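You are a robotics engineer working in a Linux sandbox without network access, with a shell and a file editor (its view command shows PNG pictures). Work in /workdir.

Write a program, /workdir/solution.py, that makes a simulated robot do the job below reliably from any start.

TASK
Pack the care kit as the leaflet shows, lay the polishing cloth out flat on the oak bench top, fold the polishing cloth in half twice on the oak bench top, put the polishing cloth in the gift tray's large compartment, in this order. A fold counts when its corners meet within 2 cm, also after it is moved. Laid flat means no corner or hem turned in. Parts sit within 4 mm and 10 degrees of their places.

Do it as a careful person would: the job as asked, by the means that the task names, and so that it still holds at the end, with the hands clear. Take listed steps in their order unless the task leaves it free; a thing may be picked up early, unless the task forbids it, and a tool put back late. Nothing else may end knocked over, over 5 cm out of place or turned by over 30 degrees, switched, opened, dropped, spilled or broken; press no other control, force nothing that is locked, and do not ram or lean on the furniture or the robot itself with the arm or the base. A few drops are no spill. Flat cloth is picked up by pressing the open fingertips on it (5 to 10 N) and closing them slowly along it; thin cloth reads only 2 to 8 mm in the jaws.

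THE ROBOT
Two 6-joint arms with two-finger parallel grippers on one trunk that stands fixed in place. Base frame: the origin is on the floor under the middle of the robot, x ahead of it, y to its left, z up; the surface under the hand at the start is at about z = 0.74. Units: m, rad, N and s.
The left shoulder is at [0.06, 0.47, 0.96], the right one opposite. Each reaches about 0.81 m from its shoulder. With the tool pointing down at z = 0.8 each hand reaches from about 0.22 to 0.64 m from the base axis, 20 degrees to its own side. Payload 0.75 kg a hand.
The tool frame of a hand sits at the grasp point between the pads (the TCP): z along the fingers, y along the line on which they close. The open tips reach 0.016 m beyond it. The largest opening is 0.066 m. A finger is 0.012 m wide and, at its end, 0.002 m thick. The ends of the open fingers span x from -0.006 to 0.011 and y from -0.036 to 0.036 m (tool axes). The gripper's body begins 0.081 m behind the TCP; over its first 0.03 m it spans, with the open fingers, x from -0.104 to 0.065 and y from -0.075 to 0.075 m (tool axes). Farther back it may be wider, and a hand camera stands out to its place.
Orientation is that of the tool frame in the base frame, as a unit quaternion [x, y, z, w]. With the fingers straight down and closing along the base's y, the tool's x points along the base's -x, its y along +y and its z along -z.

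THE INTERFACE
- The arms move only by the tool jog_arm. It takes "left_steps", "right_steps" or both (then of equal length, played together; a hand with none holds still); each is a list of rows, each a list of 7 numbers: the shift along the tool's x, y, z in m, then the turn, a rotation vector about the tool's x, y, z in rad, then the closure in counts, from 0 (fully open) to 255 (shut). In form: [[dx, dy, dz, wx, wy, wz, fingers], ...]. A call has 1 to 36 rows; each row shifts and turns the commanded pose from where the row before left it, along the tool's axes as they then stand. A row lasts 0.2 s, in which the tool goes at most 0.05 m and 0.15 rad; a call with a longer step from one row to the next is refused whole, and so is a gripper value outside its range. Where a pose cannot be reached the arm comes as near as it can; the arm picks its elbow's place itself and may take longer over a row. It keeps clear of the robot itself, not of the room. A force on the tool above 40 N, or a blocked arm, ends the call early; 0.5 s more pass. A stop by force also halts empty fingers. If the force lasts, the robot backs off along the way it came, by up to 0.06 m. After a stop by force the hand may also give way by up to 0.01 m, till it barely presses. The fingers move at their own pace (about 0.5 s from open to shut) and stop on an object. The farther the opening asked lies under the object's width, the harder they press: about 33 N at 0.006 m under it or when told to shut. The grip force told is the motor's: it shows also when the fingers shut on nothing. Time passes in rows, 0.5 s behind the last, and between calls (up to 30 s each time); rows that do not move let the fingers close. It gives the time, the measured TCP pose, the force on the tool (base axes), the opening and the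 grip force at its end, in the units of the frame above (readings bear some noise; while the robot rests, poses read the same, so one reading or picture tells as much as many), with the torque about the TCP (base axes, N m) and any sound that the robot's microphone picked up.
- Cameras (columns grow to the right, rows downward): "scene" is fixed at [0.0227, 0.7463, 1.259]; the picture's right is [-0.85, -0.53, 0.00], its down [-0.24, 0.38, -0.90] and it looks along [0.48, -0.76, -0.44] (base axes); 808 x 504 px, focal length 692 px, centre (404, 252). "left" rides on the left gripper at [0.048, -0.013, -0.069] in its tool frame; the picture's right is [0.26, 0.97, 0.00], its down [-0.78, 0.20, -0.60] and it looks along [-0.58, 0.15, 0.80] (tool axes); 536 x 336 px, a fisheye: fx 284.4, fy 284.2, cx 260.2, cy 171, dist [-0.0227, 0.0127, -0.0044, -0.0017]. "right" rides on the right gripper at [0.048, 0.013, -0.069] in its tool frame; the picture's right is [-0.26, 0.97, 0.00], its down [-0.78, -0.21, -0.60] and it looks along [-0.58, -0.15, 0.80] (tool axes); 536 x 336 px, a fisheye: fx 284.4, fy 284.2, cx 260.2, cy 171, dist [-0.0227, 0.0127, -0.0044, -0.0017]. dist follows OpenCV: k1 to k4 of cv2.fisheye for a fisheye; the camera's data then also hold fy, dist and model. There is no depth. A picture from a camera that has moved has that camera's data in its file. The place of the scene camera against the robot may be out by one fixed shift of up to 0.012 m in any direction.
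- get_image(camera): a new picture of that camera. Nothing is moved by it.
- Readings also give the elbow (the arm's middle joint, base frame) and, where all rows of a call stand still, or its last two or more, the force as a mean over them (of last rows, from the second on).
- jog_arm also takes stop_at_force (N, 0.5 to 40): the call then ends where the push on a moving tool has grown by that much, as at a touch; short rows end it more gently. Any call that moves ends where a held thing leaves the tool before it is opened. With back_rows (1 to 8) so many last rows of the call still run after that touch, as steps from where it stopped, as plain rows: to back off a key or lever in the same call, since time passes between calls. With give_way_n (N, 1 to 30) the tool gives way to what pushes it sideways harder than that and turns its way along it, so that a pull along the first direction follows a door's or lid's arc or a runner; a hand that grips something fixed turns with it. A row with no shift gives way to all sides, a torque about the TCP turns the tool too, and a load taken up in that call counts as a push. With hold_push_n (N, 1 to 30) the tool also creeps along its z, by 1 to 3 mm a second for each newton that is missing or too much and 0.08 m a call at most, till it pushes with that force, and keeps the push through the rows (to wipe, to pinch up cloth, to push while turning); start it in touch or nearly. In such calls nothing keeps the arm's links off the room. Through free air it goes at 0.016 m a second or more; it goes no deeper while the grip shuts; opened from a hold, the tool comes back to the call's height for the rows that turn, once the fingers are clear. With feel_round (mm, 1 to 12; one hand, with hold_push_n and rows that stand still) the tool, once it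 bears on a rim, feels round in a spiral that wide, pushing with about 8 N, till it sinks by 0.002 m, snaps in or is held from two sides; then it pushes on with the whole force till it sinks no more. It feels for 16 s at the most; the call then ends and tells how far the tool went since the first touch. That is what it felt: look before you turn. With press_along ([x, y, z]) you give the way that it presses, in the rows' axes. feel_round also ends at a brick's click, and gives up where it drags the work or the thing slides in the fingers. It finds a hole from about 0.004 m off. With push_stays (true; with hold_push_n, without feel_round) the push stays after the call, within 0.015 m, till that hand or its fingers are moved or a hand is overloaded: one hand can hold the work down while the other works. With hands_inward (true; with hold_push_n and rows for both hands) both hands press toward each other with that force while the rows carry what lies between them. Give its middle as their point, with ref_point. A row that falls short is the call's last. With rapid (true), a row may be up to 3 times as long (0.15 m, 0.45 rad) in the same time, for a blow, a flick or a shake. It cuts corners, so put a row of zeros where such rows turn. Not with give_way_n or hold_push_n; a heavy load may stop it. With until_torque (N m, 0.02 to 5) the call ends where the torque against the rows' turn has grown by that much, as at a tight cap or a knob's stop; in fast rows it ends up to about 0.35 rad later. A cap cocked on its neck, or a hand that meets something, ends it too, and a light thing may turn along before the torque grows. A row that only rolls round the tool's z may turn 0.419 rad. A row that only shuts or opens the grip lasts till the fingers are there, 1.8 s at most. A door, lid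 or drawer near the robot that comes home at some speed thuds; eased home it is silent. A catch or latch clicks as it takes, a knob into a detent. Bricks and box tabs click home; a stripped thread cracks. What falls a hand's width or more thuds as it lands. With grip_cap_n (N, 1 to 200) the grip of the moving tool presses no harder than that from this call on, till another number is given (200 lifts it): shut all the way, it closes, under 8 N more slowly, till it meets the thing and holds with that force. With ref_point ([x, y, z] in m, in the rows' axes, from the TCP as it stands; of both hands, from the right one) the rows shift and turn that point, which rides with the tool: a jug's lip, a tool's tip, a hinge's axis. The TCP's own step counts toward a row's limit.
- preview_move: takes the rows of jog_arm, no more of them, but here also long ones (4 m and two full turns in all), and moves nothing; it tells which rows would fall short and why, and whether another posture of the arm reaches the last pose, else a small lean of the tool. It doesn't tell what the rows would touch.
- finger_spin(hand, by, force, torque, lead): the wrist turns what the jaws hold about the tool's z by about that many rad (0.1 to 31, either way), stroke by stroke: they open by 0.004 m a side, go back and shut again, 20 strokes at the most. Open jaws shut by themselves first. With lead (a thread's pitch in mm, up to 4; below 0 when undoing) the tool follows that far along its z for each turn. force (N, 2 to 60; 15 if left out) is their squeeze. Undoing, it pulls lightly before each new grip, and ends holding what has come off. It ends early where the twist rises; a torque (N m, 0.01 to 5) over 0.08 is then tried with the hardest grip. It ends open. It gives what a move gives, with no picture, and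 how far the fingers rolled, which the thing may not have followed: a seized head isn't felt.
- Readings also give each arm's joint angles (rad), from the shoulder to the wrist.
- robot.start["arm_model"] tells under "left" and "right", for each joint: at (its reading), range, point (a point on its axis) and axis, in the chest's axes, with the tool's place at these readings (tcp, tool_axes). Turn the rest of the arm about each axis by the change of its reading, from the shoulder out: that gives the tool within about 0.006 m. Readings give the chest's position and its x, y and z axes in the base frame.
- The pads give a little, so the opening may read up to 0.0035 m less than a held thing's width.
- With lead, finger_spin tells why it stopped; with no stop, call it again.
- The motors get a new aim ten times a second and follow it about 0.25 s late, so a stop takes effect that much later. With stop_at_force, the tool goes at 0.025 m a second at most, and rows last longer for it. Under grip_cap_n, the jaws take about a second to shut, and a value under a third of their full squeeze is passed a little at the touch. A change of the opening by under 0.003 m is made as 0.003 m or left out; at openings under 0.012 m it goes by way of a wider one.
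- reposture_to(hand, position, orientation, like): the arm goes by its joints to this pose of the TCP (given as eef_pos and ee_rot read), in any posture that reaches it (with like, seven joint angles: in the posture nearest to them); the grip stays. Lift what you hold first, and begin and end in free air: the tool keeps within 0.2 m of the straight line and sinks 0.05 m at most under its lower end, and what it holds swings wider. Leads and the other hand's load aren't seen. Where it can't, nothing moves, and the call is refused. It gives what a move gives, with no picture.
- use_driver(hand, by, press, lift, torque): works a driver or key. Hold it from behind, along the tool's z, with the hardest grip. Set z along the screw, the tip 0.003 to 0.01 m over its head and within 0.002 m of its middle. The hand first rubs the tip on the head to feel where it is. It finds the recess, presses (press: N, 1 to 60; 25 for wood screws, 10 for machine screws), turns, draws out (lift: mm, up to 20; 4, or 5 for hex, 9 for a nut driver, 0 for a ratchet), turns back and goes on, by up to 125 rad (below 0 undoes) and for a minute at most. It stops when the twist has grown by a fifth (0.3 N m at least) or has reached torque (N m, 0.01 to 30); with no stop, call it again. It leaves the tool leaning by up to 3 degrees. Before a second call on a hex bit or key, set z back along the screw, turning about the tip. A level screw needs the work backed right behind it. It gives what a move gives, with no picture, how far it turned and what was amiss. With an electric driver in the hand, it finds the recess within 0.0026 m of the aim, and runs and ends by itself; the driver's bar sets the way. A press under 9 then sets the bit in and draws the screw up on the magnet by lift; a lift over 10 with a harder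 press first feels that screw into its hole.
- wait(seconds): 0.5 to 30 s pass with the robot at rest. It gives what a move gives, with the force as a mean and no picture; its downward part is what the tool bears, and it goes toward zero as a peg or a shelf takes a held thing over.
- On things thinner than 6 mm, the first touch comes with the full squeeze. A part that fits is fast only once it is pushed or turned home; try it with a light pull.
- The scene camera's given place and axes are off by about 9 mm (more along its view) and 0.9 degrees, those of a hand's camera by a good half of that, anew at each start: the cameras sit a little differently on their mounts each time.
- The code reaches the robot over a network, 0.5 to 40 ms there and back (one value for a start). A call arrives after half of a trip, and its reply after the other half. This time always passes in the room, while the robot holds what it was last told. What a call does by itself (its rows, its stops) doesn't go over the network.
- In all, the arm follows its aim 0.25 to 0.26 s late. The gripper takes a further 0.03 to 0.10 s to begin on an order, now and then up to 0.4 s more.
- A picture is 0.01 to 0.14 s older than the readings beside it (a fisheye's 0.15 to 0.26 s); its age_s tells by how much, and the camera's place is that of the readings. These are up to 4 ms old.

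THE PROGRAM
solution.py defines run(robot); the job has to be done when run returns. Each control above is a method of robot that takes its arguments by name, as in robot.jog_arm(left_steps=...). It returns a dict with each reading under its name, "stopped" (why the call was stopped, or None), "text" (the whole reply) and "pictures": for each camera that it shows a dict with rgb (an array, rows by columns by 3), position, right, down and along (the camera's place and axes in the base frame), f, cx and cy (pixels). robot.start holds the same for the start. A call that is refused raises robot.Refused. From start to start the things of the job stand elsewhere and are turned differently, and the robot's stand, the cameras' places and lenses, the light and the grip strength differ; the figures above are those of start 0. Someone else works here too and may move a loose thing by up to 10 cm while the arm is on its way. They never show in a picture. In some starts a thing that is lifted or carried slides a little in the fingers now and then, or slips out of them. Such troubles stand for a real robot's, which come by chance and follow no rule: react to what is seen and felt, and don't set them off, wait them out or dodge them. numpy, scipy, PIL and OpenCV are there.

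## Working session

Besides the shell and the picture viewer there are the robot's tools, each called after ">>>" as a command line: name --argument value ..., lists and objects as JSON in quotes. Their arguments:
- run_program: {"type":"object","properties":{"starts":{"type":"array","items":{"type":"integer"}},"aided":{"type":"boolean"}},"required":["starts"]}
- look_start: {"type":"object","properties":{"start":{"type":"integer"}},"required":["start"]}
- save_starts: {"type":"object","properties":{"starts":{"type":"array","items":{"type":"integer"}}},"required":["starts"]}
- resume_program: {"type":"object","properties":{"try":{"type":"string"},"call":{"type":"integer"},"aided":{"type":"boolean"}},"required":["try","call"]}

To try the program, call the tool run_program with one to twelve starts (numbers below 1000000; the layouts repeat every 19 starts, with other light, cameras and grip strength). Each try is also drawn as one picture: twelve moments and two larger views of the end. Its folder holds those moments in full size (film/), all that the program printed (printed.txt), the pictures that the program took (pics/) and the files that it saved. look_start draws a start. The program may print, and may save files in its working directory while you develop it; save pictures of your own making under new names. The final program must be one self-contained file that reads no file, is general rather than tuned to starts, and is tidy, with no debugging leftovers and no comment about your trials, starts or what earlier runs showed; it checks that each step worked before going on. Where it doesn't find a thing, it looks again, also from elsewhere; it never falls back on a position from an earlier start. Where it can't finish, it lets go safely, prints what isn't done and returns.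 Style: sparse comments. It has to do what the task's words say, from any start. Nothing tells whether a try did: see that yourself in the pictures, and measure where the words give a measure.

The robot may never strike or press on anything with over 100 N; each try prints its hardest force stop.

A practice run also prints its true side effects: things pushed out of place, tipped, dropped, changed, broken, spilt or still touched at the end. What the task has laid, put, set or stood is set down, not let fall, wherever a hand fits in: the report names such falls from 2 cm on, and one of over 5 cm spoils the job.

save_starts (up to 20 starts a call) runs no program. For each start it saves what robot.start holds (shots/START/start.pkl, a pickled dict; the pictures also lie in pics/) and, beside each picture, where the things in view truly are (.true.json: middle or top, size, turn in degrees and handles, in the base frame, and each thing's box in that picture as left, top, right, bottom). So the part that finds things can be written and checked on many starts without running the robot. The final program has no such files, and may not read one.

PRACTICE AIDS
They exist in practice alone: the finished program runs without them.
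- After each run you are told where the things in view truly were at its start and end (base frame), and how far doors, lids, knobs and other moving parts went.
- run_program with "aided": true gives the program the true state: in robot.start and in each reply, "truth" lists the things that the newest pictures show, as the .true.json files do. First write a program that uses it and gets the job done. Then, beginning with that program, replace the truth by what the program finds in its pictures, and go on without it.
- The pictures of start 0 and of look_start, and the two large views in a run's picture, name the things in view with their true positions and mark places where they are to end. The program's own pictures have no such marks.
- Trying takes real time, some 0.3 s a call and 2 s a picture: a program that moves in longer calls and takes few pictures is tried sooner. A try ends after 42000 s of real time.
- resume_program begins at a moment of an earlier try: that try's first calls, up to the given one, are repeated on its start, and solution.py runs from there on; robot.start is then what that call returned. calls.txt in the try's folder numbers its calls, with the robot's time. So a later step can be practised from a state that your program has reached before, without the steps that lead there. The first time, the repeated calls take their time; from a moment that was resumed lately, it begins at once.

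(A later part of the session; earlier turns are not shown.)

```bash
cd /workdir; ls src dev; wc -l src/*.py
```

```text
dev:
__pycache__
a.py
acts.sh
b.py
ba1.py
ba2.py
c1.py
cache.py
collect.py
common.py
common_old.py
dry.py
e.py
ed.py
f1.py
f2.py
folds.py
h1.py
kit.py
lag.py
lag2.py
lag3.py
last.py
lg.sh
m1.py
m2.py
m3.py
m4.py
m5.py
m6.py
o1.py
off.py
outl.py
p0.py
p1.py
p2.py
p3.py
p4.py
p5.py
p6.py
p7.py
par.sh
pk.sh
pv.py
reach.py
rec.py
sees.py
show.py
smoke.py
stub.py
sum.sh
t1.py
t2.py
tracer.py
w1.py
x.txt
x2.py
x3.py
x_b.py
x_c.py
x_cloth.py
x_d.py
x_flat.py
x_mid.py
x_n.py
x_pack.py
x_s.py

src:
__pycache__
a_geom.py
b_view.py
c_arm.py
d_rig.py
e_tray.py
f_survey.py
g_bench.py
h_parts.py
i_packer.py
k_outline.py
l_folder.py
   157 src/a_geom.py
   198 src/b_view.py
   162 src/c_arm.py
   156 src/d_rig.py
   197 src/e_tray.py
    79 src/f_survey.py
    94 src/g_bench.py
   178 src/h_parts.py
   318 src/i_packer.py
   136 src/k_outline.py
   492 src/l_folder.py
  2167 total
```

```bash
cd /workdir; cat src/k_outline.py src/l_folder.py
```

```text
class Corner:
    """A point of the cloth's outline that may be one of its own corners."""

    def __init__(self, outline, index):
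        def along(a, b):
            return outline.points[(index + np.arange(a, b, np.sign(b))) % len(outline.points)]

        def blur(a, b):
            return sample(outline.blur, outline.PLAN.cells(along(a, b))).mean()
        self.index, self.place, self.spoke = index, outline.points[index], outline.points[index] - outline.centre
        self.legs = [unit(along(12 * s, 22 * s).mean(0) - along(2 * s, 9 * s).mean(0)) for s in (1, -1)]
        self.angle, self.blur = angle(*self.legs), blur(-5, 5) + 0.23 * max(blur(3, 25), blur(-3, -25))

    def chance(self, tail):
        """Own corners tend to be square, to lie flat, to stand far out and to trail behind."""
        odds = math.exp(1.25 * unit(self.spoke) @ tail + 16 * norm(self.spoke) - 2.5 * abs(self.angle - 1.5) - 300 * self.blur - 0.3)
        return odds / (1 + odds)


class Outline:
    """The cloth as seen from above. Where the views disagree on its edge (`blur`), it is off the bench."""
    SIDE = 0.28
    PLAN = Plan((0.1, -0.8), (1.0, 0.8), 0.002)

    def __init__(self, views, z=BENCH_Z + 0.002):
        self.z = z
        cloth, ground, seen = np.any([self.classify(view) for view in views], 0)
        self.blur = cv2.distanceTransform(morph(cloth, cv2.MORPH_CLOSE, 2).astype(np.uint8), cv2.DIST_L2, 3) * self.PLAN.cell
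        self.trace(cloth & ~ground)
        self.hidden = self.PLAN.xy[morph(self.mask, cv2.MORPH_DILATE, 2) & ~seen]

    def classify(self, view):
        colours, seen = self.PLAN.lay(view, self.z)
        seen &= np.linalg.norm(self.PLAN.xy - view.c[:2], axis=-1) < 1.6 * (view.c[2] - self.z)
        return seen & is_cloth(colours), seen & (is_wood(colours) | is_tray(colours)), seen

    def trace(self, mask):
        mask = largest(morph(morph(mask, cv2.MORPH_CLOSE, 2), cv2.MORPH_OPEN, 1))
        self.mask = ndimage.binary_fill_holes(mask)
        self.share, self.corners = self.mask.sum() * (self.PLAN.cell / self.SIDE) ** 2, []
        if self.share < 0.04:
            return
        self.centre = at(self.PLAN.xy[self.mask].mean(0), 0)
        ring = cv2.findContours(self.mask.astype(np.uint8), cv2.RETR_EXTERNAL, cv2.CHAIN_APPROX_NONE)[0][0][:, 0]
        ring = ndimage.gaussian_filter1d(self.PLAN.places(ring), 0.8, axis=0, mode="wrap")
        run = np.r_[0, np.cumsum(np.linalg.norm(np.diff(ring, axis=0), axis=1))]
        marks = np.arange(0, run[-1], self.PLAN.cell)
        self.points = np.column_stack([np.interp(marks, run, ring[:, 0]), np.interp(marks, run, ring[:, 1]), 0 * marks])
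        before, after = unit(self.points - np.roll(self.points, 12, 0)), unit(np.roll(self.points, -12, 0) - self.points)
        bend = np.arctan2(np.cross(before, after)[:, 2], (before * after).sum(1))
        bend *= np.sign(bend.sum())
        peaks = (bend > 0.65) & (bend == ndimage.maximum_filter1d(bend, 25, mode="wrap"))
        self.corners = [Corner(self, i) for i in np.flatnonzero(peaks)]

    def refresh(self, view):
        """Takes a close picture's word for what it shows; tells whether the cloth is still where it was."""
        cloth, ground, _ = self.classify(view)
        changed = (cloth & ~self.mask) | (ground & self.mask)
        self.trace(cloth | (self.mask & ~ground))
        return self.share >= 0.04 and not morph(changed, cv2.MORPH_OPEN, 9).any()

    def extreme(self, direction):
        return self.points[np.argmax(self.points @ direction)]

    def inside(self, margin):
        """Places on the cloth that keep a margin from its edge, or as much of one as there is."""
        depth = cv2.distanceTransform(self.mask.astype(np.uint8), cv2.DIST_L2, 5) * self.PLAN.cell
        places = self.PLAN.xy[depth >= min(margin, 0.7 * depth.max())]
        return np.column_stack([places, np.zeros(len(places))])

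    def covers(self, place):
        return sample(self.mask.astype(np.float32), self.PLAN.cells(place)) > 0.5

    def hem(self, place, outward):
        """Where the cloth ends on the line through a place."""
        line = at(place, 0) + np.arange(-0.08, 0.08, 0.001)[:, None] * outward
        inside = self.covers(line)
        if not inside.any():
            raise Trouble("the cloth's hem is not where it was")
        return line[inside][-1]

    def is_hem(self, a, b):
        """Whether one whole hem runs straight between two corners."""
        across, (i, j) = np.cross(UP, unit(b.place - a.place)), sorted((a.index, b.index))
        off = np.abs((self.points - a.place) @ across)
        bulge = min(off[i:j].max(), np.r_[off[j:], off[:i]].max())
        return bulge < 0.025 and 0.19 < norm(b.place - a.place) < 0.295 and min(a.angle, b.angle) > 0.75

    def straight_edge(self, corners):
        """A place well along the longest straight edge that leaves one of the corners, and the way inward there."""
        def run(index, sense):
            line = self.points[(index + sense * np.arange(3, 76)) % len(self.points)]
            count = max(n for n in range(1, len(line)) if np.abs(np.cross(line[:n] - line[0], unit(line[n] - line[0]))).max() < 0.004)
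            return line[:count + 1]
        line = max((run(k, sense) for k in [c.index for c in corners] or [0] for sense in (1, -1)), key=len)
        inward = np.cross(UP, unit(line[-1] - line[0]))
        return line[-len(line) // 8], inward * np.sign(inward @ (self.centre - line[-1]))

    def yaw(self):
        return wrap(4 * math.radians(cv2.minAreaRect((self.points[:, :2] * 1000).astype(np.float32))[2])) / 4

    def shortfall(self):
        """How far the cloth falls short of a full square at worst, and toward which side."""
        middle, _, degrees = cv2.minAreaRect((self.points[:, :2] * 1000).astype(np.float32))
        corners = rectangle(np.array(middle) / 1000, math.radians(degrees), self.SIDE / 2)
        rim = np.linspace(corners, np.roll(corners, 1, 0), 12, endpoint=False).reshape(-1, 2)
        outside = cv2.distanceTransform((~self.mask).astype(np.uint8), cv2.DIST_L2, 5) * self.PLAN.cell
        misses = sample(outside, self.PLAN.cells(rim))
        return misses.max(), unit(at(rim[np.argmax(misses)], 0) - self.centre)

    def flat(self):
        square = sum(c.angle < 1.95 for c in self.corners) == len(self.corners) == 4
        return square and self.share > 0.915 and self.shortfall()[0] < 0.02

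    def slide(self, views, outward, depth, farthest):
        """Finds how the cloth's end toward `outward` has slid inward; gives the map from old places to new."""
        end = self.points @ outward > self.extreme(outward) @ outward - depth
        normal = np.cross(UP, unit(np.roll(self.points, -3, 0) - np.roll(self.points, 3, 0)))[end][::2]
        points = self.points[end][::2]
        normal *= np.sign(((points - self.centre) * normal).sum())
        cloth, ground, _ = np.any([self.classify(view) for view in views], 0)
        field = cv2.GaussianBlur(np.where(ground, -1, cloth).astype(np.float32), (0, 0), 2)
        middle, across = points.mean(0), np.cross(UP, outward)
        shifts = np.array([b * across - a * outward for a in np.arange(-0.01, farthest, 0.002)
                           for b in np.arange(-0.024, 0.025, 0.002)])
        best = (-np.inf,)
        for turn in np.arange(-0.16, 0.161, 0.01):
            inner, outer = (sample(field, self.PLAN.cells((points + s * normal - middle) @ rz(turn).T + middle + shifts[:, None]))
                            for s in (-0.003, 0.005))
            score = (np.minimum(inner, -outer).clip(0) + inner.clip(None, 0)).sum(1)
            best = max(best, (score.max(), turn, np.argmax(score)))
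        if best[0] < 6:
            raise Trouble("the cloth's far hem is out of sight")
        return lambda p: rz(best[1]) @ (p - middle) + middle + shifts[best[2]]


class Hands:
    """The ways in which the hands take hold of cloth."""

    def __init__(self, rig):
        self.rig = rig

    def stances(self, arm, places, yaws, opening, give=0.0, floor=0.0, twist=0.0):
        """Orientations, the best first, with which both fingertips can stand on the bench at the places."""
        options = [(0.5 * k + 1.5 * abs(turn) + abs(lean), yaw + turn, lean) for k, yaw in enumerate(yaws)
                   for turn in np.arange(-give, give + 0.01, 0.2) for lean in np.arange(-0.6, 0.71, 0.1)]
        for _, yaw, lean in sorted(options):
            R = downward(yaw, lean)
            poses = [tip_pose(place, floor + height, R @ rz(-k * twist)) for k, place in enumerate(places)
                     for height in (0.0, 0.03, 0.065)]
            joints = [arm.solve(*pose, 0.008) for pose in poses]
            if all(q is not None and q[4] > 0.12 for q in joints) and all(
                    self.rig.hand_gap(pose, opening, touch=("bench",)) > 0.007 for pose in poses):
                yield yaw, R

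    def stance(self, *args, **options):
        for found in self.stances(*args, **options):
            return found
        raise Trouble("the hand has no room at the cloth")

    def hover(self, arm, place, R, opening=OPEN, floor=0.0, alone=True):
        self.rig.go(arm, arm.solve(*tip_pose(place, floor + 0.065, R)), opening, alone=alone, still=1)

    def touch(self, arm, place, R, opening, floor=0.0):
        self.rig.move({arm: [tip_pose(place, floor + h, R) for h in (0.05, 0.016)]}, 0.08, opening=opening, trust=1)
        self.rig.move({arm: [tip_pose(place, floor + 0.003, R)]}, 0.04, trust=0)

    def press(self, arm, steps, force):
        """Runs steps of pose and opening while the fingertips bear on the bench."""
        rows = [arm.row(q, opening) for pose, opening in steps for q in [arm.solve(*pose)] if q is not None]
        self.rig.push(arm, rows, force)

    def pinch(self, arm, drift=0 * UP, force=5):
        """Shuts the fingers along the bench, the one toward `drift` staying put, and tries the hold with a short lift."""
        (p, R), opening = arm.aim(), arm.opening
        widths = [opening] * 2 + list(np.linspace(opening, 0, 2 + round(opening / 0.0055))) + [0, 0]
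        self.press(arm, [((p + drift * (opening - width) / 2, R), width) for width in widths], force)
        arm.opening = 0.0
        with contextlib.suppress(Stopped):
            self.lift(arm, rise=0.018, still=2)
            return self.holds(arm)
        return False

    @staticmethod
    def holds(arm):
        return 0.0009 < arm.width < 0.025

    def let_go(self, *arms, opening=0.04, rise=0.07):
        self.rig.grip(arms, opening, 3)
        self.lift(*arms, rise=rise)

    def lift(self, *arms, rise=0.07, **options):
        poses = {arm: (arm.aim()[0] + rise * UP, arm.aim()[1]) for arm in arms}
        self.rig.move({arm: [(p, arm.leaning(p, R, 0.004))] for arm, (p, R) in poses.items()}, 0.12, **options)

    @staticmethod
    def over(arm, place, height, R):
        return tip_pose(place, height, arm.leaning(at(place, BENCH_Z + TIP + height), R))

    def drag(self, arm, start, end, twist=0.0):
        """Slides the cloth with the fingertips pressed on it."""
        yaw = bearing(start - arm.chain.shoulder) - twist / 2
        _, R = self.stance(arm, [start, end], [yaw, yaw + math.pi / 2, yaw - math.pi / 2], 0.012, 0.4, twist=twist)
        self.hover(arm, start, R, 0.012)
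        self.touch(arm, start, R, 0.012)
        shares = np.r_[0, np.linspace(0, 1, int(norm(end - start) / 0.012) + 3), 1]
        self.press(arm, [(tip_pose(start + t * (end - start), 0.003, R @ rz(-t * twist)), 0.012) for t in shares], 2)
        self.lift(arm)


class Folder(Hands):
    """Spreads and folds the cloth between the tray and the basket, and lays it in the tray."""
    AHEAD = heading(0)

    def __init__(self, rig, tray, bench, basket, side):
        super().__init__(rig)
        self.tray, self.basket, self.side, self.out = tray, basket, side, heading(side * math.pi / 2)
        self.main = rig.left if side > 0 else rig.right
        self.helper, self.wall, self.front = rig.other(self.main), side * bench.sides[side], bench.front
        self.origin = (max(bench.front, 0.24) + 0.008) * self.AHEAD + (tray.footprint() @ self.out[:2]).max() * self.out
        self.home = self.last_seen = self.spot(0.158, 0.185)
        self.tail = -self.AHEAD

    def spot(self, ahead, aside):
        """A place, measured from where the tray's side meets the bench's front edge."""
        return self.origin + ahead * self.AHEAD + aside * self.out

    def views(self, place, distance=0.4, ways=((0.0, 0.1),)):
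        """Pictures of a place, slanted in those of the given ways that the arm can manage."""
        arm, ray, views = self.main, unit([-0.42, 0.05 * self.side, 0.9]), []
        for toward, slant in ways:
            with contextlib.suppress(Trouble):
                q = viewpoint(self.rig, arm, at(place, BENCH_Z), distance, toward, slant, 0.4 * (toward - self.side), ray)
                self.rig.go(arm, q, OPEN, still=1)
                views.append(self.rig.look(arm))
        return views or sweep(self.rig, 0.32)

    def see(self, distance=0.4, z=BENCH_Z + 0.002):
        self.rig.park(self.helper)
        ways = (1.3, 0.45), (0, -0.1), (-1.3, 0.45)
        views = self.views(self.last_seen, distance, ways)
        outline = Outline(views, z)
        if outline.share < 0.04:
            outline = Outline(sweep(self.rig, 0.32), z)
            if outline.share < 0.04:
                raise Trouble("the cloth is nowhere to be seen")
            views = self.views(outline.centre, distance, ways)
            outline = Outline(views, z)
        for _ in range(3):
            if len(outline.hidden) > 10:
                views += self.views(outline.hidden[len(outline.hidden) // 2], distance)
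                outline = Outline(views, z)
        self.last_seen = outline.centre
        return outline

    def see_basket(self):
        near, facing = self.basket.place, self.basket.yaw
        basket = Basket.find(self.views(near, 0.4, ((1.0, 0.45), (-0.5, 0.2))), near, facing)
        if basket is None:
            views = sweep(self.rig, 0.38)
            for ahead, aside in itertools.product((0.2, 0.42), (0.2, 0.42)):
                basket = basket or Basket.find(views, self.spot(ahead, aside), facing)
        if basket is None:
            raise Trouble("the basket is nowhere to be seen")
        self.basket, self.rig.room["basket"] = basket, basket.solids()
        return basket

    def move_basket(self, goal):
        """Slides the basket by its near wall; turns it where there is room."""
        def hold(place, yaw):
            return self.over(arm, place - Basket.RIM.mean() * heading(yaw), 0.035, downward(yaw - self.side * math.pi / 2))
        arm = self.main
        for _ in range(5):
            basket = self.see_basket()
            if norm(basket.place - goal.place) < 0.015 and abs(basket.yaw - goal.yaw) < 0.12:
                return
            p, R = hold(basket.place, basket.yaw)
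            self.rig.go(arm, arm.solve(p - 0.06 * R[:, 2], R), 0.03)
< truncated lines 281-399 >
...   arms = arms[arms @ way > 0.45 * (arms @ way).max()]
        radii, before = np.linalg.norm(arms, axis=1), np.arctan2(np.cross(way, arms)[:, 2], arms @ way)
        turns = 2 * np.arctan(np.tan(before / 2) * np.exp(-length * radii / (radii ** 2 + 0.013 * outline.share))) - before
        best = np.argmin(np.abs(turns - by) - 1.5 * arms @ way)
        self.drag(self.main, outline.centre + arms[best], to + rz(turns[best]) @ arms[best], turns[best])
        self.last_seen, self.tail = to, rz(turns[best]) @ self.tail

    def clear_place(self, outline, to, by=0.0):
        """The nearest place for the cloth's middle that keeps it on the bench and off the tray when turned."""
        points = to + np.vstack([(outline.points - outline.centre) @ rz(t * by).T for t in (0.5, 0.75, 1)]) - self.origin
        return to + max(0.0, 0.002 - (points @ self.AHEAD).min()) * self.AHEAD + max(0.0, 0.02 - (points @ self.out).min()) * self.out

    def unroll(self, outline):
        """Draws the cloth away from where it falls short, which rolls out what is tucked under it."""
        ahead, aside = outline.shortfall()[1] @ np.column_stack([self.AHEAD, self.out])
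        legs = [self.spot(0.185 - 0.04 * np.sign(ahead), 0.41), self.home + 0.005 * self.AHEAD]
        if aside > 0:
            legs = [self.spot(0.185 + 0.03 * np.sign(ahead), 0.41), self.spot(0.195 - 0.03 * np.sign(ahead), 0.19)]
        self.tow(outline, legs[0], -outline.yaw())
        outline = self.see()
        self.tow(outline, self.clear_place(outline, legs[1], -outline.yaw()), -outline.yaw())

    def grips(self, outline):
        """The two corners, the helping hand's first, that most likely end one hem; None if there are no such."""
        def chance(pair):
            return pair[0].chance(self.tail) * pair[1].chance(self.tail) * (1 + outline.is_hem(*pair))
        pair = max((p for p in itertools.combinations(outline.corners, 2)
                    if 0.08 < norm(p[0].place - p[1].place) < 0.295 and chance(p) > 0.3), key=chance, default=None)
        return pair[::-1] if pair and np.cross(pair[0].spoke, pair[1].spoke)[2] * self.side > 0 else pair

    def open_out(self, outline):
        """Hangs the cloth from the best hold that its outline offers, and lays it down again."""
        for k in range(8):
            pair = self.grips(outline)
            if pair is None:
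                break
            first, second = pair
            self.tail = unit(first.spoke + second.spoke)
            ahead, aside = (first.place - self.origin) @ np.column_stack([self.AHEAD, self.out])
            by = wrap(bearing(self.out + 0.25 * self.AHEAD) - bearing(second.place - first.place))
            if 0.005 < ahead < 0.11 + 0.01 * k and 0.015 < aside < 0.085 + 0.01 * k and abs(by) < 0.45:
                return self.lay(self.take_pair(outline, first, second))
            by *= abs(by) > 0.35
            if outline.share > 0.62 and by:
                there = self.spot(0.19, 0.4 if (outline.centre - self.origin) @ self.out < 0.3 else 0.19)
                self.tow(outline, self.clear_place(outline, there, np.clip(by, -0.7, 0.7)), by)
            else:
                self.turn(outline, self.clear_place(outline, self.spot(0.05, 0.06) - rz(by) @ first.spoke, by), 1.1 * by)
            outline = self.see()
        place, inward = outline.straight_edge(sorted(outline.corners, key=lambda c: -c.chance(self.tail))[:2])
        self.take_hem(self.main, outline, place, inward, heading(wrap(2 * bearing(inward) + math.pi) / 2), least=0.031)
        return self.trail()

    def take_pair(self, outline, first, second):
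        """Takes a hem at both its corners; gives how far apart the hands may go."""
        width = np.clip(norm(second.place - first.place) + 0.015, 0.23, 0.268) if outline.is_hem(first, second) else 0.268
        for arm, corner, other in ((self.helper, first, second), (self.main, second, first)):
            toward, inset = unit(other.place - corner.place), 0.02 if corner.angle > 1.25 else 0.028
            along = unit(max(corner.legs, key=lambda leg: leg @ toward) + 0.4 * toward)
            inward = np.cross(along, UP) * np.sign(np.cross(along, UP) @ sum(corner.legs))
            self.take_hem(arm, outline, corner.place + inset * along, inward, along, alone=arm is self.helper)
            width -= inset
        return width

    def spread(self):
        """Works the cloth until it lies flat, squarely in front of both hands."""
        parked, unrolled, failures = Basket(self.spot(0.47, 0.45), 0.0), 0.0, 0
        for _ in range(40):
            outline = self.see()
            try:
                if outline.covers(self.basket.place) or outline.mask[outline.PLAN.fill(self.basket.footprint())].mean() > 0.5:
                    self.draw_out()
                elif failures % 3 == 2 or outline.mask[outline.PLAN.fill(self.basket.footprint())].mean() > 0.02:
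                    self.take_middle((outline.extreme(heading(failures)) + outline.centre) / 2, 0.0)
                    self.trail()
                elif norm(self.basket.place - parked.place) > 0.05:
                    self.move_basket(parked)
                elif (outline.extreme(-self.AHEAD) - self.origin) @ self.AHEAD < -0.004:
                    self.tow(outline, self.clear_place(outline, self.home) + 0.015 * self.AHEAD)
                elif outline.flat():
                    if norm(self.home - outline.centre) < 0.015 and abs(outline.yaw()) < 0.1:
                        return outline
                    if abs(outline.yaw()) > 0.3:
                        self.unroll(outline)
                    else:
                        (self.tow if norm(self.home - outline.centre) > 0.04 else self.turn)(outline, self.home, -outline.yaw())
                elif outline.share > max(0.65, unrolled + 0.02):
                    unrolled = outline.share
                    self.unroll(outline)
                else:
                    unrolled = 0.0
                    self.open_out(outline)
                failures = 0
            except Trouble:
                failures += 1
                self.recover()
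        raise Trouble("the cloth does not lie flat")

    def recover(self):
        """Sets down whatever of the cloth the hands hold and raises them."""
        for arm in (self.helper, self.main):
            with contextlib.suppress(Trouble):
                holders = [a for a in self.rig.arms if a.opening == 0 and self.holds(a)]
                if holders == [arm] and arm.tips()[2] > BENCH_Z + 0.025:
                    self.rig.park(self.rig.other(arm))
                    self.trail() if arm is self.main else self.rig.move(
                        {arm: [self.over(arm, self.spot(0.13, 0.09), height, arm.upright())
                               for height in (max(0.06, arm.tips()[2] - BENCH_Z - 0.05), 0.012)]}, 0.12)
            with contextlib.suppress(Trouble):
                if arm.opening == 0 or arm.tips()[2] < BENCH_Z + 0.05:
                    self.let_go(arm, opening=0.03)

    def corners(self, outline):
        """The outline's corners: near and far ones, each on the tray's side first."""
        return [outline.extreme(a * self.AHEAD + b * self.out) for a in (-1, 1) for b in (-1, 1)]

    def take_hem(self, arm, outline, place, inward, along, inset=0.0, alone=True, least=0.022, layers=1, yaw=None):
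        """Pinches a hem with one finger on the cloth and one beside it; gives the length of cloth in the jaws.

        With an inset, `place` is a corner and the hold lies that far along the hem from it."""
        def middle():
            start = outline.hem(place + 0.014 * inward, -along) if inset else place
            return outline.hem(start + inset * along, -inward) + (bite - opening / 2) * inward
        for bite in least + np.array([0, 0.002, 0.005, 0.009, 0.014]):
            opening = bite + 0.007
            _, R = self.stance(arm, [middle()], [bearing(along) if yaw is None else yaw], opening, 0.2)
            R = rot(np.cross(inward, UP) * 0.03 * layers) @ R
            self.approach(arm, middle(), R, 0.05, alone)
            if not outline.refresh(self.rig.look(arm)):
                raise Trouble("the cloth has moved")
            self.touch(arm, middle(), R, opening)
            if self.pinch(arm, inward * (layers == 1), 5 * layers):
                return bite
            self.let_go(arm, opening=0.02, rise=0.03)
        raise Trouble("the cloth's hem cannot be pinched")

    def turn_over(self, before, holds, way, slid, height):
        """Swings held hems round the fold line to the places that `holds` gives with the bites, and strokes them out."""
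        facing = {arm: arm.upright() for arm in holds}
        for angles in ((1.5, 1.0), (0.65, 0.3, 0.0)):
            moved = before.slide([self.rig.look(arm) for arm in holds], way, 0.07, slid)
            self.rig.move({arm: [self.over(arm, moved(place) + (radius * math.cos(a) - 0.14) * way,
                                           height + 0.003 + radius * math.sin(a), facing[arm])
                                 for a in angles for radius in [0.133 - bite - 0.012 * math.sin(a)]]
                           for arm, (place, bite) in holds.items()}, 0.1, still=1)
        self.rig.grip(list(holds), 0.02, 2)
        strokes = {arm: [self.over(arm, arm.tips() + far * way, height + rise, facing[arm])
                         for far, rise in ((0.008, 0), (bite + 0.02, 0.008))] for arm, (_, bite) in holds.items()}
        self.rig.move({arm: [(p + 0.01 * abs(R[2, 1]) * UP, R) for p, R in poses] for arm, poses in strokes.items()}, 0.05)
        self.lift(*holds)
        self.last_seen = moved(before.hem(before.centre + 0.13 * way, way)) - 0.07 * way

    def smooth(self, corner, way, height):
        """Brushes out over a corner just above the layers, which tips over a flap that stands up there."""
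        arm, start, end = self.main, corner - 0.095 * way, corner + 0.015 * way
        R = downward(wrap(2 * bearing(way)) / 2)
        self.hover(arm, start, R, 0.02)
        self.rig.move({arm: [self.over(arm, place, height + rise, R) for place, rise in
                             ((start, 0.004), (start + 0.015 * way, 0), (end, 0), (end, 0.04))]}, 0.06)

    def first_fold(self, outline):
        """Carries the near corners to the far ones, a hand each; lifting them draws the far ones into reach."""
        before, (n0, n1, f0, f1) = copy.copy(outline), self.corners(outline)
        ahead = unit(f0 + f1 - n0 - n1)
        aside = np.cross(UP, ahead) * self.side
        sides = {self.helper: (n0, aside), self.main: (n1, -aside)}
        bites = {arm: self.take_hem(arm, outline, corner, ahead, along, 0.016, arm is self.helper)
                 for arm, (corner, along) in sides.items()}
        middle = (self.main.tips() + self.helper.tips()) / 2
        half = min(0.12, norm(self.main.tips() - middle))
        back = (self.front + 0.025 - middle @ self.AHEAD) * ahead
        self.rig.move({arm: [self.over(arm, middle - half * along + share * back, height, downward(bearing(along)))
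                             for share, height in ((0, 0.1), (1, 0.175))]
                       for arm, (_, along) in sides.items()}, 0.12, still=2)
        middle = (before.hem(f0 - 0.014 * ahead, -aside) + before.hem(f1 - 0.014 * ahead, aside)) / 2
        holds = {arm: (before.hem(middle - half * along, ahead), bites[arm]) for arm, (_, along) in sides.items()}
        self.turn_over(before, holds, ahead, 0.2, 0.007)

    def second_fold(self, outline):
        """Carries the strip's end at the tray over to its other end."""
        arm, before, (n0, n1, f0, f1) = self.main, copy.copy(outline), self.corners(outline)
        along = unit(n1 + f1 - n0 - f0)
        ahead = np.cross(along, UP) * self.side
        bite = self.take_hem(arm, outline, f0, along, -ahead, 0.072, least=0.03, layers=2, yaw=bearing(ahead))
        self.rig.move({arm: [self.over(arm, arm.tips() + far * along, height, arm.upright())
                             for far, height in ((0.015, 0.05), (0.05, 0.085))]}, 0.1, still=2)
        place = before.hem(before.hem(f1 - 0.014 * along, ahead) - 0.062 * ahead, along)
        self.turn_over(before, {arm: (place, bite)}, along, 0.08, 0.011)

    def shake_out(self, outline, outward):
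        """Undoes the folds by drawing off the top layer from its hem toward `outward`."""
        self.take_hem(self.main, outline, outline.hem(outline.centre + 0.05 * outward, outward), -outward, heading(wrap(2 * bearing(outward) + math.pi) / 2))
        self.trail()

    def take_spine(self, outline):
        """Slips one finger under the packet's folded side; gives where the packet's middle lies from the hand."""
        arm, (n0, n1, f0, f1) = self.main, self.corners(outline)
        along = unit(n1 + f1 - n0 - f0 + self.side * np.cross(UP, f0 + f1 - n0 - n1))
        ahead = np.cross(along, UP) * self.side
        R = downward(bearing(ahead), 0.6, bearing(along))
        for bite in (0.008, 0.013, 0.018):
            self.hover(arm, outline.hem((n0 + f0) / 2, -along), R, 0.04)
            if not outline.refresh(self.rig.look(arm)):
                raise Trouble("the cloth has moved")
            spine = outline.hem((n0 + f0) / 2, -along)

            def pose(depth, opening, height=0.001):
                return tip_pose(spine + depth * along, height, R)[0] + R[:, 1] * self.side * opening / 2, R
            self.rig.move({arm: [pose(-0.014, 0.04, h) for h in (0.04, 0.014)]}, 0.08, trust=1)
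            self.rig.move({arm: [pose(-0.014, 0.04)]}, 0.04, trust=0)
            steps = [(-0.014, 0.04), *np.linspace((-0.014, 0.04), (bite, 0.04), 5),
                     *np.linspace((bite, 0.04), (bite + 0.004, 0), 8)] + [(bite + 0.004, 0)] * 2
            self.press(arm, [(pose(*step), step[1]) for step in steps], 3)
            if self.holds(arm):
                return ahead
            self.let_go(arm, opening=0.02)
        raise Trouble("the folded cloth cannot be taken")

    def stow(self, outline):
        """Draws the packet over the tray's wall into the large compartment."""
        arm, ahead = self.main, self.take_spine(outline)
        middle = at(self.tray.world([-0.034, 0, 0]), 0)
        inward = max((heading(self.tray.yaw + k * math.pi / 2) for k in range(4)), key=lambda d: -d @ self.out)
        start, first, last = at(arm.tips(), 0), arm.aim()[1], downward(bearing(np.cross(UP, inward) * self.side))
        middle = middle + ((start - outline.centre) @ ahead) * np.cross(UP, inward) * self.side
        marks = ((start + 0.02 * inward, 0.04, 0.2), (middle - 0.14 * inward, 0.065, 0.6), (middle - 0.06 * inward, 0.065, 1),
                 (middle + 0.02 * inward, 0.05, 1), (middle + 0.05 * inward, 0.016, 1))
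        self.rig.move({arm: [self.over(arm, place, height, blend(first, last, t)) for place, height, t in marks]}, 0.1, trust=1)
        self.let_go(arm, opening=0.03, rise=0.09)
        self.last_seen = middle
```

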